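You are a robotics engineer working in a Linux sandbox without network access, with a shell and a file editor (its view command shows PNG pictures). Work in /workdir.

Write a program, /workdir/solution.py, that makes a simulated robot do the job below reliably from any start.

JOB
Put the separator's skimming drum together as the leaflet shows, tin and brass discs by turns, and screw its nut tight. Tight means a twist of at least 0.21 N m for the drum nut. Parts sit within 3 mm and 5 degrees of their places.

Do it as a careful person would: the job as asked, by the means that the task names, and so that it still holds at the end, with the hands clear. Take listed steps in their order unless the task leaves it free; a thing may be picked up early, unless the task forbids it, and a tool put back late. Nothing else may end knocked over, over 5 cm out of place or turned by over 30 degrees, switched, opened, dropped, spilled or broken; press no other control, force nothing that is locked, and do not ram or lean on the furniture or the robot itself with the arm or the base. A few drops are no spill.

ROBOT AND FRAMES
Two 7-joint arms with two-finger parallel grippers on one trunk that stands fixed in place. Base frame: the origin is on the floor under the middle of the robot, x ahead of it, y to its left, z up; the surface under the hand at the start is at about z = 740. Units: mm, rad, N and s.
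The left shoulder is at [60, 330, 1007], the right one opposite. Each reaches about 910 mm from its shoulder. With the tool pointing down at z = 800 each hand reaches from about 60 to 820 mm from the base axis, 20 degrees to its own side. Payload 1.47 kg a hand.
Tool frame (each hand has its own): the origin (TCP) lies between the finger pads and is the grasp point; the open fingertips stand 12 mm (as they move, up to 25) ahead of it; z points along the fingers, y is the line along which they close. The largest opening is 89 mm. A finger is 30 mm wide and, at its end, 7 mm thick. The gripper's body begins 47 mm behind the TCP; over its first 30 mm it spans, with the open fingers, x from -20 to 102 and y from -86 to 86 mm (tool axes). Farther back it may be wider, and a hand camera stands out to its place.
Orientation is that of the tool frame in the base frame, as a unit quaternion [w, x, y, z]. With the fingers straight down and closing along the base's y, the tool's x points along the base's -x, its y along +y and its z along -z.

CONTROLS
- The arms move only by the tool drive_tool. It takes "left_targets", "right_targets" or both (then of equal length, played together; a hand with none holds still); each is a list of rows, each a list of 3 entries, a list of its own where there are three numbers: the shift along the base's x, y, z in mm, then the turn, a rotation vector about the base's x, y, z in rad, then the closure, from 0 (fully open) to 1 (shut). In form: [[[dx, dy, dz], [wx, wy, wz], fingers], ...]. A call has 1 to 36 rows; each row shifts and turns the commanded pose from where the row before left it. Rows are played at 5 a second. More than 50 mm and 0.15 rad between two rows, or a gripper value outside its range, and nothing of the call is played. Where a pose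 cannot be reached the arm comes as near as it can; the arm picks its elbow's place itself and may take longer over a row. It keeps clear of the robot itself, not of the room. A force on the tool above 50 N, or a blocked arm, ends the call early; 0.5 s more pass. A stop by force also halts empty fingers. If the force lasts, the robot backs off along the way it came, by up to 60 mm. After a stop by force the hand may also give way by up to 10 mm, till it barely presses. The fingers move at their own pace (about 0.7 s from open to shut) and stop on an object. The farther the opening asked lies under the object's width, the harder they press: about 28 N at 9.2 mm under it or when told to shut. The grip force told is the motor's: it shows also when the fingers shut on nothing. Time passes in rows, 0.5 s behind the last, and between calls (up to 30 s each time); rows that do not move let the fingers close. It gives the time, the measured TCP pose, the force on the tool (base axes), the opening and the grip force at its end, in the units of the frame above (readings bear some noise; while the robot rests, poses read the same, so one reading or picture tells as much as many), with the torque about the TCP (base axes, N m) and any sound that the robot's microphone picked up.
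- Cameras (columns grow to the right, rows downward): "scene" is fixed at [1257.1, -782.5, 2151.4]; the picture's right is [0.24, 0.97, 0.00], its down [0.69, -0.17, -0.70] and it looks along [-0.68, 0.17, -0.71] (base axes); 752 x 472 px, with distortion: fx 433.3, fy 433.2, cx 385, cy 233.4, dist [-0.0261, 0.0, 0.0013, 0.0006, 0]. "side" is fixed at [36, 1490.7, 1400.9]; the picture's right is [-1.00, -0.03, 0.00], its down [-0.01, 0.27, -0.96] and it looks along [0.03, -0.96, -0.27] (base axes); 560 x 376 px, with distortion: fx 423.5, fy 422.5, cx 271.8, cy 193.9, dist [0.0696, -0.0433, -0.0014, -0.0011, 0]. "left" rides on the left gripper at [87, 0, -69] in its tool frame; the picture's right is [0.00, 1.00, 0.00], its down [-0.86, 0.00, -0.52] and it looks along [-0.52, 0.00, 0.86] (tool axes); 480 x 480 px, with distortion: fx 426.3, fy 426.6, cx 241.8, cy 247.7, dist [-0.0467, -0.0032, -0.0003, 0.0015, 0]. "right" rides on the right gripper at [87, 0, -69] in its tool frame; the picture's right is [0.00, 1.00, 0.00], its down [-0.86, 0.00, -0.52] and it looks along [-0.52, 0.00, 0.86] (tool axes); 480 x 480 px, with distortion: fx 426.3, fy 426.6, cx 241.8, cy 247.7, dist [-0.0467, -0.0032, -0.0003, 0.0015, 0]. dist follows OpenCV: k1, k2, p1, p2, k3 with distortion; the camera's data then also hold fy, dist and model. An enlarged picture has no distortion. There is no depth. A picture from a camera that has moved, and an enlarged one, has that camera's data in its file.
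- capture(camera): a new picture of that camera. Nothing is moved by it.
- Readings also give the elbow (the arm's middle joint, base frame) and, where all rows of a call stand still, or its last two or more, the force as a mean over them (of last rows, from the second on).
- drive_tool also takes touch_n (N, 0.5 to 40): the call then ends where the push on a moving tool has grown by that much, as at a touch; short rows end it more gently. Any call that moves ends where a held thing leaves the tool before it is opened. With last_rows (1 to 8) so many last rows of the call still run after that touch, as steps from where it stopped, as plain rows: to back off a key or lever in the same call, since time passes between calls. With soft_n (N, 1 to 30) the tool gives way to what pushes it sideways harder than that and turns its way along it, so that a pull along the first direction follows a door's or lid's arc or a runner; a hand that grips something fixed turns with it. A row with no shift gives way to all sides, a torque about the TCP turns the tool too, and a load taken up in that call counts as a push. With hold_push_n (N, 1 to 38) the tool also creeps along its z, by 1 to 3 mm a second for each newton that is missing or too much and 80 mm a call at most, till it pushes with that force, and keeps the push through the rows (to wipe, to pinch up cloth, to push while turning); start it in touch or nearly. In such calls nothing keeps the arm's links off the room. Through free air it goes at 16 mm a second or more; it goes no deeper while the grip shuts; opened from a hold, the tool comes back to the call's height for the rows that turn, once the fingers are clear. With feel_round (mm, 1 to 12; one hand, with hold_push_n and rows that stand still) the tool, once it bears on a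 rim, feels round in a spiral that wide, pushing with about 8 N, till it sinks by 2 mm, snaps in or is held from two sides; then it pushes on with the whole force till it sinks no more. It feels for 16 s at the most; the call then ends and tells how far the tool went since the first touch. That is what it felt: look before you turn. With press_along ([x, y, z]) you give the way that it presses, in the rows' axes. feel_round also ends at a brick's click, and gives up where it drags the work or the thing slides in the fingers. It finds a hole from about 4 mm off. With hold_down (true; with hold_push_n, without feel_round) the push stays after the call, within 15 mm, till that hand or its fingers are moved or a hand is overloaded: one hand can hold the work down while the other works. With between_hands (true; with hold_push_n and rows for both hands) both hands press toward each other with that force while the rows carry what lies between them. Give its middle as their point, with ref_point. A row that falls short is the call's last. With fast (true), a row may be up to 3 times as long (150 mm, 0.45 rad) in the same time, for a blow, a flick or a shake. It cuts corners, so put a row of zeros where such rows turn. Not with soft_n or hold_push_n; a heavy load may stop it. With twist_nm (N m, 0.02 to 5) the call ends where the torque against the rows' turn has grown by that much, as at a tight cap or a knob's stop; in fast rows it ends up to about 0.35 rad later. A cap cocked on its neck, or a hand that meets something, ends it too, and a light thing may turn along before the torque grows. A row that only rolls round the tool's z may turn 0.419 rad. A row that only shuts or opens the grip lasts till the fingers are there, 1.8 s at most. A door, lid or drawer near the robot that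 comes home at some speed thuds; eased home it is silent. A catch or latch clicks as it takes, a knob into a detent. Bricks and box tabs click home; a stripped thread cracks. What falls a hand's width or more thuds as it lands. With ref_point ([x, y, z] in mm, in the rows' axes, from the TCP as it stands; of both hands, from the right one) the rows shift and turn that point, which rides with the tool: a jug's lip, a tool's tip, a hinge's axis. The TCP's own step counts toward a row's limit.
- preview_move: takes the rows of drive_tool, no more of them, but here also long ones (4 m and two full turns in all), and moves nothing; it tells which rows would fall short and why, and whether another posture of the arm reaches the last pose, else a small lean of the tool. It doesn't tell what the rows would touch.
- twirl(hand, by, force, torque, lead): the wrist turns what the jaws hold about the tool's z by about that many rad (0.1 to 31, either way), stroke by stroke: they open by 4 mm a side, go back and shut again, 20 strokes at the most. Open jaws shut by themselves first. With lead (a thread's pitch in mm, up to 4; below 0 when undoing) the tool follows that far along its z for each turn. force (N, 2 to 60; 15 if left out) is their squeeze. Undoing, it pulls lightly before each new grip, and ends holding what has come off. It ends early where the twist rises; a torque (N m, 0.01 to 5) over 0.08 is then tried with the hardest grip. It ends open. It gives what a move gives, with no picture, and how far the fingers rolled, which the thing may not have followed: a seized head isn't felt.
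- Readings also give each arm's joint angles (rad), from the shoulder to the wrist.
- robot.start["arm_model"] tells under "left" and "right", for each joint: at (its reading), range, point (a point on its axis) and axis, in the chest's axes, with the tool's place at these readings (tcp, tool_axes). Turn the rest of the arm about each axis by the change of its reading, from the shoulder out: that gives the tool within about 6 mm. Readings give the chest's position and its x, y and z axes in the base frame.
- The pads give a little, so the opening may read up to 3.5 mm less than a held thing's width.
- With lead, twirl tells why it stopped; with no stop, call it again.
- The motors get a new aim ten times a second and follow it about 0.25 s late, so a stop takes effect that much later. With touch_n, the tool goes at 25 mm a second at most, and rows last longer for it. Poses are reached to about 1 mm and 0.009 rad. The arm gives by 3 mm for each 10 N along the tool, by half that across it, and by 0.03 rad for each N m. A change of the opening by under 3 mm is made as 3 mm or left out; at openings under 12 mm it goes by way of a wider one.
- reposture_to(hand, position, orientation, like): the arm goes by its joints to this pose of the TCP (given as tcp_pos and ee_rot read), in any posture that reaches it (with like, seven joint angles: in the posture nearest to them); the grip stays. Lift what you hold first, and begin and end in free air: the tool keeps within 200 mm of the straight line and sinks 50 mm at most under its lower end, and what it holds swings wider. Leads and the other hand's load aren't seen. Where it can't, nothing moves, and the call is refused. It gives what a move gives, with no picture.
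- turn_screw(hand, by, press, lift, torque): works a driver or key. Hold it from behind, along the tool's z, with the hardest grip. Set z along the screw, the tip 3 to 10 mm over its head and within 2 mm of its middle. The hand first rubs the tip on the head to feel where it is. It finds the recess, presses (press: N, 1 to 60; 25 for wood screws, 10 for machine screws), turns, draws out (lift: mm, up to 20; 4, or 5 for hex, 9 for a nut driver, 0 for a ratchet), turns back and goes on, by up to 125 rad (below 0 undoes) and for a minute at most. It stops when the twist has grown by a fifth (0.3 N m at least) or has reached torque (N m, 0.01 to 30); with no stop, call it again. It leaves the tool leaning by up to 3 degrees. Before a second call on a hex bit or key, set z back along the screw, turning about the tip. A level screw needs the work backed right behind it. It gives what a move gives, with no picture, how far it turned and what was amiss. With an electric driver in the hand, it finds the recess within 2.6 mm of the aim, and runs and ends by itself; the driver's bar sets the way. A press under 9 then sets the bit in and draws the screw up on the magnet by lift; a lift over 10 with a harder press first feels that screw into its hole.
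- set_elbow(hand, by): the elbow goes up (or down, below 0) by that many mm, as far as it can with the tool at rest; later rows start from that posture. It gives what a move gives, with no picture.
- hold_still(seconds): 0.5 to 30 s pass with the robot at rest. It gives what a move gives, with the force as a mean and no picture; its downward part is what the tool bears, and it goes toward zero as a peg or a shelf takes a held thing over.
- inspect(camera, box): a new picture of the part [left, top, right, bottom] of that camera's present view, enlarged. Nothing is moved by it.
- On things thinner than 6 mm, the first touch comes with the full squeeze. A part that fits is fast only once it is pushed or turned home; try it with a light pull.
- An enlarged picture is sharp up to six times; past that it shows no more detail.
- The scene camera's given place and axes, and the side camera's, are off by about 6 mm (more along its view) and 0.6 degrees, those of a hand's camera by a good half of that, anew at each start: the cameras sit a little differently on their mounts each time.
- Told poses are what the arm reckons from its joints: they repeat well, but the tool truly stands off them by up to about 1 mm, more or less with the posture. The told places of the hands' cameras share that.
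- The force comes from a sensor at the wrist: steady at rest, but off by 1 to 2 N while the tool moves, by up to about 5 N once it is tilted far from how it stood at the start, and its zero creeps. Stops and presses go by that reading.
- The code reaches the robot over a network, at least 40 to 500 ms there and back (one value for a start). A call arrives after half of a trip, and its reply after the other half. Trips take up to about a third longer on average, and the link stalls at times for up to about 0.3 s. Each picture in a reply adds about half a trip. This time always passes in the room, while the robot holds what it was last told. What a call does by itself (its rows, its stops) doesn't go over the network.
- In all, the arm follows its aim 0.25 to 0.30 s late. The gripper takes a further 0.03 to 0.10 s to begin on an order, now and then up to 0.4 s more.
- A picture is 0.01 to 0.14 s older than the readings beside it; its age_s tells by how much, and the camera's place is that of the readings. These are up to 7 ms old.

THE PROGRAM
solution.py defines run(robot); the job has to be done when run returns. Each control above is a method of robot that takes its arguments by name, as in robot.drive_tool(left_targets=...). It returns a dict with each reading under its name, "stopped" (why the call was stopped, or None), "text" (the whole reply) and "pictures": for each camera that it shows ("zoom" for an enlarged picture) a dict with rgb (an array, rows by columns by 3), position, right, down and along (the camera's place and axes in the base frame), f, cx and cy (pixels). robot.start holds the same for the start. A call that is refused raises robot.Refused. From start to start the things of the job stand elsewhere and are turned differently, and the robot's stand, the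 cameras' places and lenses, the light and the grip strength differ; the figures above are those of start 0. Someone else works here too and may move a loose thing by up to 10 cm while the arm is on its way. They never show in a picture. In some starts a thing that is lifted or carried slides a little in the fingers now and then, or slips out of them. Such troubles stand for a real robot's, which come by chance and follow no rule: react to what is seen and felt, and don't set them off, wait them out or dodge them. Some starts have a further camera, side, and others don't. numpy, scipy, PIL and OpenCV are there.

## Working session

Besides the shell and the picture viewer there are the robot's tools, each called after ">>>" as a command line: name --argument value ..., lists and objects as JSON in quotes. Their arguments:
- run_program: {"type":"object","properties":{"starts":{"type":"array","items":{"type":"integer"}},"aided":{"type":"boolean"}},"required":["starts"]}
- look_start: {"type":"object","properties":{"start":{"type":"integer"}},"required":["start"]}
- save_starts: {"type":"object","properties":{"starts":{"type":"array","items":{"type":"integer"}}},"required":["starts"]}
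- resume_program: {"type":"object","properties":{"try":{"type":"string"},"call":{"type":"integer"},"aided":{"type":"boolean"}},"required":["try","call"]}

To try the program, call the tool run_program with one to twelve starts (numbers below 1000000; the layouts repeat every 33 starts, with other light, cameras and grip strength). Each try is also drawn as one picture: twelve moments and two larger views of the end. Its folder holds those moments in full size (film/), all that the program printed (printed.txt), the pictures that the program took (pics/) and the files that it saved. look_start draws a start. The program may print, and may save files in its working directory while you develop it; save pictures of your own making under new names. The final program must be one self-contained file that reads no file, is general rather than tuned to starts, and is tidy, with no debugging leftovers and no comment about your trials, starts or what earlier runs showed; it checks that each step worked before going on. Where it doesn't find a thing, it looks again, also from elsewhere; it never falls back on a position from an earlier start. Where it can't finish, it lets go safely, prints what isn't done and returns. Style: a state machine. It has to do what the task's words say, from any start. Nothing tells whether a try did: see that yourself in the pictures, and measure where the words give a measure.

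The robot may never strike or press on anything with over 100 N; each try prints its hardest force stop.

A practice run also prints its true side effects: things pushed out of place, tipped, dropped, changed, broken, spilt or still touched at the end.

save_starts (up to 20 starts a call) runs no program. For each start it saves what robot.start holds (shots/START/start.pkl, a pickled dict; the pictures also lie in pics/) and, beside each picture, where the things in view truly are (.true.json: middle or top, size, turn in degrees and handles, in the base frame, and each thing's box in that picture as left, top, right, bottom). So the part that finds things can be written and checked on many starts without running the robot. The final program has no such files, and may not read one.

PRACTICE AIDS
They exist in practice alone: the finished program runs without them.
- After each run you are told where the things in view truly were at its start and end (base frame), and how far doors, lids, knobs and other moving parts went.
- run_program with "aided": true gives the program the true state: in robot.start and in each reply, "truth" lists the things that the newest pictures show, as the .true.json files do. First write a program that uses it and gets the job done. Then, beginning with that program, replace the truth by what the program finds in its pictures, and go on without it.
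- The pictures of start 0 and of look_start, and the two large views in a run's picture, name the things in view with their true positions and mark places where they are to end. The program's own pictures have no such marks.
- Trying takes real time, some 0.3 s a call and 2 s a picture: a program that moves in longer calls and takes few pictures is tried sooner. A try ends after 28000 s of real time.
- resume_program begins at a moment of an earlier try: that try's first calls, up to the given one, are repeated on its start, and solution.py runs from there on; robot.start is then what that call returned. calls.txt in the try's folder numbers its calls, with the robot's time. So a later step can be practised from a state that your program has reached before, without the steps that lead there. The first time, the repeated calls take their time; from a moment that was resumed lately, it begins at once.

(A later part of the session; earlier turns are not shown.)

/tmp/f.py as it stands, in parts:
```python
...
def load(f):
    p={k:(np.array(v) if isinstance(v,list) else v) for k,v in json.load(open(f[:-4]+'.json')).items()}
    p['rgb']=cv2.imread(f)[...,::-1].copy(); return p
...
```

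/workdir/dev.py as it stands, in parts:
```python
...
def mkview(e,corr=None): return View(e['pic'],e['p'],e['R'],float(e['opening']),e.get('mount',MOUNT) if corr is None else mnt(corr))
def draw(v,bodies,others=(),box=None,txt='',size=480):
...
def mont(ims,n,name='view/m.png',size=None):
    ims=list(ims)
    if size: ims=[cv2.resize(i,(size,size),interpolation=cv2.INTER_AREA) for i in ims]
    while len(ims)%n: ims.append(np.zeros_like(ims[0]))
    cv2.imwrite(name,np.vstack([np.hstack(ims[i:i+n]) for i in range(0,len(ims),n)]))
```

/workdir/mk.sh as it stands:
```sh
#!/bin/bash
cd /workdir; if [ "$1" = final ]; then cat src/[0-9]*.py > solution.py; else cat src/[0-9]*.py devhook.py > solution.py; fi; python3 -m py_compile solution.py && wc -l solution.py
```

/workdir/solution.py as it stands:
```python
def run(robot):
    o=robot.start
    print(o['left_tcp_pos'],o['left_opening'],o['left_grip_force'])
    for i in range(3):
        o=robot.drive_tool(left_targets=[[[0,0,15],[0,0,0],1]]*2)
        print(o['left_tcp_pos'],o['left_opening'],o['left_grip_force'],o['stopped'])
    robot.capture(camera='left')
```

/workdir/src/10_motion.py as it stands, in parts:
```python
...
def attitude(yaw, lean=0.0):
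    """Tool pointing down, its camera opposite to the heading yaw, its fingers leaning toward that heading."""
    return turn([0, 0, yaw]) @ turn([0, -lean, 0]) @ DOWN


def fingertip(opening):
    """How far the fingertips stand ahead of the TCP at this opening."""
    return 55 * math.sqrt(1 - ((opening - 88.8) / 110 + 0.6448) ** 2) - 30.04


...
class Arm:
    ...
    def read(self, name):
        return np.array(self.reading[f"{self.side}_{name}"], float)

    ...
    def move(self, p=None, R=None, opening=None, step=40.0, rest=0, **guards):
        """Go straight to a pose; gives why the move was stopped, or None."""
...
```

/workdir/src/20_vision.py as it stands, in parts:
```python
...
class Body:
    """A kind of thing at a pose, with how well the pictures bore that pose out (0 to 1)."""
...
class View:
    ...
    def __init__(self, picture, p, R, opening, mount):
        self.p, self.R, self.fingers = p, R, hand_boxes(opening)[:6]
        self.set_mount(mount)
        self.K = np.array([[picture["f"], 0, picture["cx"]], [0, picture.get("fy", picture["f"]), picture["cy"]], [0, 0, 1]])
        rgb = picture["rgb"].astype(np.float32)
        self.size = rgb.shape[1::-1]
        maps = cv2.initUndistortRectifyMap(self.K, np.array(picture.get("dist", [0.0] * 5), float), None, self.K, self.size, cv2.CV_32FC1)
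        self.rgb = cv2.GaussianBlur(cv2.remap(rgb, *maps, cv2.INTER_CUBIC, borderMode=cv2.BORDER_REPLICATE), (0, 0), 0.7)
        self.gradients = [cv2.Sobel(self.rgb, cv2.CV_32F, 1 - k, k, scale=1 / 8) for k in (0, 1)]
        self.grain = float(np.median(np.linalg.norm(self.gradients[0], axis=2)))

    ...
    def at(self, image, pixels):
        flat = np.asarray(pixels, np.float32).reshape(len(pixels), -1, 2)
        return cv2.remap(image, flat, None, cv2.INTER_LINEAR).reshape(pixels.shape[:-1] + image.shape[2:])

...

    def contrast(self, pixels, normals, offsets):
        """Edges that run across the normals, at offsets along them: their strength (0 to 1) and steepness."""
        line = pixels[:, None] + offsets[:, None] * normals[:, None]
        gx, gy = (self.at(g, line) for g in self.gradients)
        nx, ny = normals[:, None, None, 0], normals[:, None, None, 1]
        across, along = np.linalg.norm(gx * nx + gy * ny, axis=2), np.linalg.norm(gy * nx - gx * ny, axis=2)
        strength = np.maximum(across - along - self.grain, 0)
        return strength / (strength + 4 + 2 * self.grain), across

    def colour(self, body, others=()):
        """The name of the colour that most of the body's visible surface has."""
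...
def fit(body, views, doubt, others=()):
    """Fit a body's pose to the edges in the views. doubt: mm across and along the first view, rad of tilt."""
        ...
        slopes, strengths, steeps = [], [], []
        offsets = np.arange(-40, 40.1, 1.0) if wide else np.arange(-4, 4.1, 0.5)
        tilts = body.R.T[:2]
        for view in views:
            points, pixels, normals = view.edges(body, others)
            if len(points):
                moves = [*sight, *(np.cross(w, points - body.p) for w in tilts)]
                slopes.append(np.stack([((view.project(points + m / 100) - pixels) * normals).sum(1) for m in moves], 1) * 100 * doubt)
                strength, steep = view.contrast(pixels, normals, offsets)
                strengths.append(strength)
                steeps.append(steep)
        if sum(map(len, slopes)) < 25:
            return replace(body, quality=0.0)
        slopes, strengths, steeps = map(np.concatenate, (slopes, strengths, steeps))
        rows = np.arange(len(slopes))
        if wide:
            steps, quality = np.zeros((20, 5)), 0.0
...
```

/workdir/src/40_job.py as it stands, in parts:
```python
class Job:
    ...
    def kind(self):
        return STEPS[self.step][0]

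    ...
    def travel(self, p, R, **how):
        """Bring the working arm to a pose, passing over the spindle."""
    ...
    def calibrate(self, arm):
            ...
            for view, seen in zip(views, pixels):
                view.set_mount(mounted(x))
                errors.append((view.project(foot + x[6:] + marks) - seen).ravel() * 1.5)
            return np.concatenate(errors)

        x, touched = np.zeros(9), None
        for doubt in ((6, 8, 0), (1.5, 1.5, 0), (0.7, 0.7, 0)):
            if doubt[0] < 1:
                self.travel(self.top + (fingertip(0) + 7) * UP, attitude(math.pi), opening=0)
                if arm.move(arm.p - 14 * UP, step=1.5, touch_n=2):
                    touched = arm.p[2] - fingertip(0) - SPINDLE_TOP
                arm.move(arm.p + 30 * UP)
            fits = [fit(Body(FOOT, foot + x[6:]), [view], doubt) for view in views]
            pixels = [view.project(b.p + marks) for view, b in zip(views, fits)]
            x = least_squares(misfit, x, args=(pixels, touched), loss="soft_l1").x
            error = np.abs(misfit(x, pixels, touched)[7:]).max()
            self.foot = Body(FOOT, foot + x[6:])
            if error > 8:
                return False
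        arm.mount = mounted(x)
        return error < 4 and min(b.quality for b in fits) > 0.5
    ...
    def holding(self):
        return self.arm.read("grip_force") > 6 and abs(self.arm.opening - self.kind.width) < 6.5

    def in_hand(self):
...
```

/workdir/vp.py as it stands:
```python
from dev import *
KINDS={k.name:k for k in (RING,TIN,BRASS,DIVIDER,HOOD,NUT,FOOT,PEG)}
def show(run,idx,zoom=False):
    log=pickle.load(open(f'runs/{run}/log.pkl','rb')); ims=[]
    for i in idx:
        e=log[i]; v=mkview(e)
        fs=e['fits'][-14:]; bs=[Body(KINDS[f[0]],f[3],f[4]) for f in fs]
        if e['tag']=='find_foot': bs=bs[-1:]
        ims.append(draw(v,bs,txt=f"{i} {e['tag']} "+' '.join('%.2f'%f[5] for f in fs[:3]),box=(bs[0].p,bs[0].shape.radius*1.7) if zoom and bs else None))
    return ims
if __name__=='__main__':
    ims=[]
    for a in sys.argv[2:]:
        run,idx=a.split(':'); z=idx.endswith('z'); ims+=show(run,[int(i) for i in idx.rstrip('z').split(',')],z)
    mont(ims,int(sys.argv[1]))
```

>>> resume_program --try "021_start0" --call 42

```text
start 0: the program ran to its end; ended at 86 s after 4 calls; force stops 0; side effects: drum ring is still touched; picture: runs/023_start0/film.png
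truly, at the start (base frame, mm): sealing ring middle [730.0, 130.0, 762.0], turned -90.0 degrees; tin disc middle [555.0, 125.0, 775.0], turned -90.0 degrees; brass disc middle [555.0, -105.0, 775.0], turned -90.0 degrees; tin disc middle [555.0, 215.0, 775.0], turned -90.0 degrees; brass disc middle [555.0, -195.0, 775.0], turned -90.0 degrees; tin disc middle [640.0, 125.0, 775.0], turned -90.0 degrees; brass disc middle [640.0, -105.0, 775.0], turned -90.0 degrees; tin disc middle [640.0, 215.0, 775.0], turned -90.0 degrees; dividing disc middle [640.0, -195.0, 779.0], turned -90.0 degrees; drum hood middle [730.0, -110.0, 781.0], turned -90.0 degrees; drum nut middle [765.0, -19.0, 758.0], turned 151.0 degrees; drum foot middle [600.0, 10.0, 800.0], turned -90.0 degrees; drying board middle [640.0, 10.0, 763.0], turned -90.0 degrees
truly, at the end (base frame, mm): sealing ring middle [730.0, 129.0, 852.0], turned -88.0 degrees; tin disc middle [555.0, 125.0, 775.0], turned -90.0 degrees; brass disc middle [555.0, -105.0, 775.0], turned -90.0 degrees; tin disc middle [555.0, 215.0, 775.0], turned -90.0 degrees; brass disc middle [555.0, -195.0, 775.0], turned -90.0 degrees; tin disc middle [640.0, 125.0, 775.0], turned -90.0 degrees; brass disc middle [640.0, -105.0, 775.0], turned -90.0 degrees; tin disc middle [640.0, 215.0, 775.0], turned -90.0 degrees; dividing disc middle [640.0, -195.0, 779.0], turned -90.0 degrees; drum hood middle [730.0, -110.0, 781.0], turned -90.0 degrees; drum nut middle [765.0, -19.0, 758.0], turned 151.0 degrees; drying board middle [640.0, 10.0, 763.0], turned -90.0 degrees; drum foot middle [600.0, 10.0, 800.0], turned -90.0 degrees; skimming drum leaflet middle [909.0, -21.0, 873.0], turned -91.0 degrees; yellow t-shirt middle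 [643.0, 319.0, 572.0], its own corners (two of the hem, then the upper outer ends) [[564.0, 315.0, 541.0], [636.0, 323.0, 541.0], [692.0, 221.0, 541.0], [588.0, 396.0, 541.0]], the middle of its top edge [727.0, 297.0, 545.0], 21% lying open; half-litre mushroom jar middle [1121.0, -24.0, 977.0], turned -11.0 degrees
[730.3, 157.8, 784.6] 8.4 27.8
[730.1, 158.0, 815.5] 8.4 5.5 None
[730.0, 157.2, 845.8] 8.4 27.9 None
[730.0, 157.6, 875.2] 8.4 28.1 None
```

```bash
cd /workdir; python3 - <<'EOF'
s=open('src/40_job.py').read()
s=s.replace('''        return self.arm.read("grip_force") > 6 and abs(self.arm.opening - self.kind.width) < 6.5
''','''        return abs(self.arm.opening - self.kind.width) < 5.5
''')
s=s.replace('''                self.travel(self.top + (fingertip(0) + 7) * UP, attitude(math.pi), opening=0)
                if arm.move(arm.p - 14 * UP, step=1.5, touch_n=2):
                    touched = arm.p[2] - fingertip(0) - SPINDLE_TOP
                arm.move(arm.p + 30 * UP)
''','''                self.travel(self.top + (fingertip(0) + 14) * UP, attitude(math.pi), opening=0)
                stopped = arm.move(arm.p - 34 * UP, step=2, touch_n=2.5)
                touched = arm.p[2] - fingertip(0) - SPINDLE_TOP
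                arm.move(arm.p + 35 * UP)
                if not stopped:
                    return False
''')
open('src/40_job.py','w').write(s)
EOF
./mk.sh
```

```text
901 solution.py
```

>>> run_program --starts '[0]' --aided true

```text
start 0: the program ran to its end; ended at 104 s after 54 calls; force stops 0; side effects: none; picture: runs/024_start0/film.png
truly, at the start (base frame, mm): sealing ring middle [730.0, 130.0, 762.0], turned -90.0 degrees; tin disc middle [555.0, 125.0, 775.0], turned -90.0 degrees; brass disc middle [555.0, -105.0, 775.0], turned -90.0 degrees; tin disc middle [555.0, 215.0, 775.0], turned -90.0 degrees; brass disc middle [555.0, -195.0, 775.0], turned -90.0 degrees; tin disc middle [640.0, 125.0, 775.0], turned -90.0 degrees; brass disc middle [640.0, -105.0, 775.0], turned -90.0 degrees; tin disc middle [640.0, 215.0, 775.0], turned -90.0 degrees; dividing disc middle [640.0, -195.0, 779.0], turned -90.0 degrees; drum hood middle [730.0, -110.0, 781.0], turned -90.0 degrees; drum nut middle [765.0, -19.0, 758.0], turned 151.0 degrees; drum foot middle [600.0, 10.0, 800.0], turned -90.0 degrees; drying board middle [640.0, 10.0, 763.0], turned -90.0 degrees
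truly, at the end (base frame, mm): sealing ring middle [601.0, 10.0, 774.0], turned -88.0 degrees; tin disc middle [555.0, 125.0, 775.0], turned -90.0 degrees; brass disc middle [555.0, -105.0, 775.0], turned -90.0 degrees; tin disc middle [555.0, 215.0, 775.0], turned -90.0 degrees; brass disc middle [555.0, -195.0, 775.0], turned -90.0 degrees; tin disc middle [640.0, 125.0, 775.0], turned -90.0 degrees; brass disc middle [640.0, -105.0, 775.0], turned -90.0 degrees; tin disc middle [640.0, 215.0, 775.0], turned -90.0 degrees; dividing disc middle [640.0, -195.0, 779.0], turned -90.0 degrees; drum hood middle [730.0, -110.0, 781.0], turned -90.0 degrees; drum nut middle [765.0, -19.0, 758.0], turned 151.0 degrees; key dish middle [765.0, 740.0, 856.0], turned -77.0 degrees; yellow t-shirt middle [643.0, 319.0, 572.0], its own corners (two of the hem, then the upper outer ends) [[564.0, 315.0, 541.0], [636.0, 323.0, 541.0], [692.0, 221.0, 541.0], [588.0, 396.0, 541.0]], the middle of its top edge [727.0, 297.0, 545.0], 21% lying open
lost 0 100.0
Not done: sealing ring, tin disc, brass disc, tin disc, brass disc, tin disc, brass disc, tin disc, dividing disc, drum hood, drum nut and tightening the nut
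give_up 0 100.0
step 0
```

```bash
cd /workdir; grep -E "pic|foot" runs/024_start0/trace.txt | cut -c1-200; cat > v6.py <<'EOF'
from dev import *
log=pickle.load(open('runs/024_start0/log.pkl','rb')); e=log[-1]; v=mkview(e); F=Body(FOOT,np.array([600,10,800.3]))
f=e['fits'][-1]
mont([draw(v,[],box=(F.p-26*UP,42),size=640),draw(v,[Body(RING,f[3],f[4])],[F],box=(F.p-26*UP,42),size=640),draw(v,[Body(RING,np.array([600.5,10,774]))],[F],box=(F.p-26*UP,42),size=640)],3)
EOF
python3 v6.py
```

```text
  27   59.1   foot [600.1   9.8 800.2] err [ 0.1 -0.2  0.2] (tilt 0 yaw -90.0) [array([ 84.2,  -1. , -64.1]), array([ 83.9,  -3.4, -66.8])]
  34   73.3   pic 11 sealing ring [729.8 129.4 762.5] d [ 0.3 -1.1  0.9] tilt 0.4 q 0.93 red err [-0.2 -0.6  0.5] (tilt 0 yaw -90.0)
  36   75.4   pic 12 sealing ring [730.1 129.6 762.3] d [ 0.3  0.1 -0.2] tilt 0.9 q 0.69 red err [ 0.1 -0.4  0.3] (tilt 0 yaw -90.0)
  44   87.5   pic 13 sealing ring [561.7  10.  862.3] d [ 0.8 -0.9 -0.3] tilt 0.6 q 0.64 red err [-0.3 -1.   0.3] (tilt 1 yaw -89.0)
  44   87.5   pic 13 drum foot [599.9   9.4 800. ] d [-0.2 -0.5 -0.2] tilt 0.0 q 0.83 grey err [-0.1 -0.6  0. ] (tilt 0 yaw -90.0)
  46   89.8   pic 14 sealing ring [600.2   8.9 855.6] d [-0.  -0.   0.4] tilt 1.1 q 0.64 red err [ 0.2 -1.1  0.6] (tilt 1 yaw -89.0)
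  53  100.0   pic 15 drum foot [599.6   9.2 800.2] d [-0.3 -0.2  0. ] tilt 0.0 q 0.79 grey err [-0.4 -0.8  0.2] (tilt 0 yaw -90.0)
  53  100.0   pic 15 sealing ring [600.5   9.9 776.8] d [0.9 0.7 2.3] tilt 3.7 q 0.66 red err [-0.5 -0.1  2.8] (tilt 0 yaw -88.0)
```

View /workdir/view/m.png

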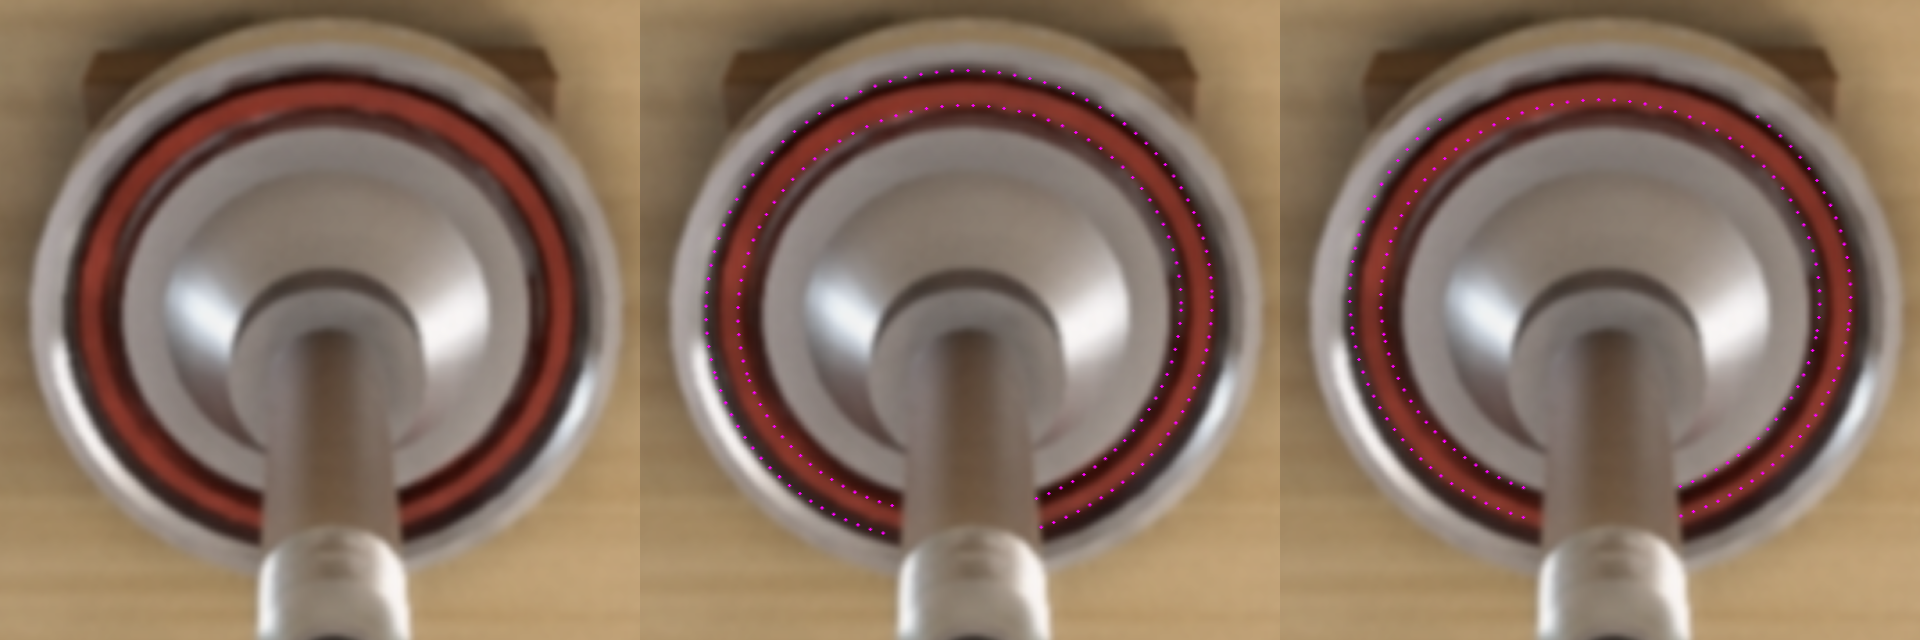

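```bash
cd /workdir; python3 - <<'EOF'
s=open('src/20_vision.py').read()
s=s.replace('''        self.gradients = [cv2.Sobel(self.rgb, cv2.CV_32F, 1 - k, k, scale=1 / 8) for k in (0, 1)]
''','''        redness = 220 * np.clip((self.rgb[..., 0] - self.rgb[..., 1]) / (self.rgb[..., :2].sum(2) + 30), 0.15, 0.45)
        self.gradients, self.red_gradients = ([cv2.Sobel(image, cv2.CV_32F, 1 - k, k, scale=1 / 8) for k in (0, 1)]
                                              for image in (self.rgb, np.dstack([redness] * 3)))
''')
s=s.replace("def contrast(self, pixels, normals, offsets):","def contrast(self, pixels, normals, offsets, red):")
s=s.replace("gx, gy = (self.at(g, line) for g in self.gradients)","gx, gy = (self.at(g, line) for g in (self.red_gradients if red else self.gradients))")
s=s.replace("view.contrast(pixels, normals, offsets)","view.contrast(pixels, normals, offsets, body.kind.colour == \"red\")")
open('src/20_vision.py','w').write(s)
EOF
cat > refit.py <<'EOF'
from vp import *
def refit(run,names=None,tags=None):
    log=pickle.load(open(f'runs/{run}/log.pkl','rb'))
    for i,e in enumerate(log):
        if tags and e['tag'] not in tags: continue
        v=None
        for f in e['fits']:
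            if names and f[0] not in names: continue
            v=v or mkview(e); oth=[Body(KINDS[o[0]],o[1],o[2]) for o in f[7]]
            b=fit(Body(KINDS[f[0]],f[1],f[2]),[v],f[6],oth)
            c=[t for t in e['truth'] or [] if t['name']==f[0]]; t=min(c,key=lambda t:np.linalg.norm(t['centre']-b.p)) if c else None
            yield i,e,v,f,b,t,oth
if __name__=='__main__':
    for run in sys.argv[2:]:
        for i,e,v,f,b,t,oth in refit(run,sys.argv[1].split(',')):
            print(run,i,e['tag'],f[0],'err',t and b.p-t['centre'],'tilt %.1f'%math.degrees(b.tilt),t and t['tilt'],'q %.2f'%b.quality,v.colour(b,oth))
EOF
python3 refit.py "sealing ring" 024_start0 021_start0
```

```text
024_start0 10 survey sealing ring err [-0.28  0.19 -2.23] tilt 0.2 0 q 0.99 red
024_start0 11 approach sealing ring err [-0.57 -0.82 -0.17] tilt 0.4 0 q 0.98 red
024_start0 12 approach sealing ring err [-0.17 -0.62 -0.17] tilt 0.5 0 q 0.84 red
024_start0 13 carry sealing ring err [-0.69 -1.2   0.17] tilt 0.7 1 q 0.85 red
024_start0 14 align sealing ring err [ 0.03 -1.31  0.32] tilt 0.3 1 q 0.84 red
024_start0 15 check sealing ring err [-1.54 -0.78  0.22] tilt 0.8 0 q 0.78 red
021_start0 10 survey sealing ring err [ 0.09  0.56 -1.42] tilt 0.2 0 q 0.98 red
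021_start0 11 approach sealing ring err [-0.31 -0.5   0.41] tilt 0.5 0 q 0.99 red
021_start0 12 approach sealing ring err [-0.37 -0.61  0.28] tilt 0.3 0 q 0.87 red
```

```bash
cd /workdir; ./mk.sh
```

```text
903 solution.py
```

>>> run_program --starts '[0]' --aided true

```text
start 0: the program ran to its end; ended at 102 s after 54 calls; force stops 0; side effects: none; picture: runs/025_start0/film.png
truly, at the start (base frame, mm): sealing ring middle [730.0, 130.0, 762.0], turned -90.0 degrees; tin disc middle [555.0, 125.0, 775.0], turned -90.0 degrees; brass disc middle [555.0, -105.0, 775.0], turned -90.0 degrees; tin disc middle [555.0, 215.0, 775.0], turned -90.0 degrees; brass disc middle [555.0, -195.0, 775.0], turned -90.0 degrees; tin disc middle [640.0, 125.0, 775.0], turned -90.0 degrees; brass disc middle [640.0, -105.0, 775.0], turned -90.0 degrees; tin disc middle [640.0, 215.0, 775.0], turned -90.0 degrees; dividing disc middle [640.0, -195.0, 779.0], turned -90.0 degrees; drum hood middle [730.0, -110.0, 781.0], turned -90.0 degrees; drum nut middle [765.0, -19.0, 758.0], turned 151.0 degrees; drum foot middle [600.0, 10.0, 800.0], turned -90.0 degrees; drying board middle [640.0, 10.0, 763.0], turned -90.0 degrees
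truly, at the end (base frame, mm): sealing ring middle [600.0, 13.0, 779.0], turned -91.0 degrees; tin disc middle [555.0, 125.0, 775.0], turned -90.0 degrees; brass disc middle [555.0, -105.0, 775.0], turned -90.0 degrees; tin disc middle [555.0, 215.0, 775.0], turned -90.0 degrees; brass disc middle [555.0, -195.0, 775.0], turned -90.0 degrees; tin disc middle [640.0, 125.0, 775.0], turned -90.0 degrees; brass disc middle [640.0, -105.0, 775.0], turned -90.0 degrees; tin disc middle [640.0, 215.0, 775.0], turned -90.0 degrees; dividing disc middle [640.0, -195.0, 779.0], turned -90.0 degrees; drum hood middle [730.0, -110.0, 781.0], turned -90.0 degrees; drum nut middle [765.0, -19.0, 758.0], turned 151.0 degrees; key dish middle [765.0, 740.0, 856.0], turned -77.0 degrees; yellow t-shirt middle [643.0, 319.0, 572.0], its own corners (two of the hem, then the upper outer ends) [[564.0, 315.0, 541.0], [636.0, 323.0, 541.0], [692.0, 221.0, 541.0], [588.0, 396.0, 541.0]], the middle of its top edge [727.0, 297.0, 545.0], 21% lying open
lost 0 98.7
Not done: sealing ring, tin disc, brass disc, tin disc, brass disc, tin disc, brass disc, tin disc, dividing disc, drum hood, drum nut and tightening the nut
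give_up 0 98.7
step 0
```

```bash
cd /workdir; tail -n 22 runs/025_start0/trace.txt | cut -c1-200; cat > v6.py <<'EOF'
from dev import *
log=pickle.load(open('runs/025_start0/log.pkl','rb')); e=log[-1]; v=mkview(e); F=Body(FOOT,np.array([600,10,800.3]))
f=e['fits'][-1]
mont([draw(mkview(log[-2]),[],size=500),draw(v,[],box=(F.p-26*UP,45),size=500),draw(v,[Body(RING,f[3],f[4])],[F],box=(F.p-26*UP,45),size=500)],3)
EOF
python3 v6.py
```

```text
  38   76.7     drive_tool left [729.3, 157.5, 790.7] F [-0.1, 0.0, 0.3] w 20.7 gf 0.0   
  39   79.3     drive_tool left [729.4, 157.9, 784.8] F [-0.4, -0.2, 0.5] w 20.7 gf 0.1 row 9 (left hand): TOUCH  
  40   81.1     drive_tool left [729.4, 157.9, 784.8] F [-0.3, -0.1, 0.0] w 8.4 gf 28.6   
  40   81.1 CARRY 0 try 1
  41   82.4     drive_tool left [729.8, 157.6, 815.3] F [0.2, 0.1, 0.0] w 8.4 gf 27.9   
  42   84.0     drive_tool left [729.3, 157.1, 884.4] F [-0.3, -0.1, 0.3] w 8.4 gf 27.8   
  43   86.5     drive_tool left [559.8, 39.2, 883.7] F [0.0, 0.1, 0.0] w 8.4 gf 28.2   
  44   86.5   pic 13 sealing ring [559.7  10.7 861.7] d [-0.4 -0.3  0.3] tilt 0.6 q 0.83 red err [-0.3 -0.3  0.7] (tilt 0 yaw -91.0)
  44   86.5   pic 13 drum foot [600.2  10.1 801. ] d [0.  0.3 0.7] tilt 0.0 q 0.86 grey err [0.2 0.1 1. ] (tilt 0 yaw -90.0)
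  44   86.5 ALIGN 0 try 1
  46   88.9   pic 14 sealing ring [600.8  10.3 855.9] d [0.2 0.1 0.2] tilt 0.2 q 0.84 red err [-0.2  0.3  0.9] (tilt 0 yaw -91.0)
  46   88.9 INSERT 0 try 1
  47   90.6     drive_tool left [599.2, 37.3, 878.3] F [0.0, -0.1, 0.1] w 8.4 gf 28.4   
  48   91.8     drive_tool left [599.5, 38.4, 878.0] F [-0.1, -0.1, 0.0] w 8.4 gf 28.0   
  49   94.2     drive_tool left [599.9, 38.2, 851.7] F [-0.1, 0.1, 0.0] w 8.4 gf 28.2   
  49   94.2 RELEASE 0 try 1
  51   97.3 CHECK 0 try 1
  53   98.7   pic 15 drum foot [600.3   9.6 801.1] d [ 0.4 -0.4  0.8] tilt 0.0 q 0.72 grey err [ 0.3 -0.4  1.1] (tilt 0 yaw -90.0)
  53   98.7   pic 15 sealing ring [600.   12.8 779.3] d [0.1 3.3 4.7] tilt 3.6 q 0.95 red err [ 0.  -0.2  0.3] (tilt 4 yaw -91.0)
  53   98.7 LOST 0 try 1
  53   98.7 GIVE_UP 0 try 1
  53   98.7 FINISH 0 try 1
```

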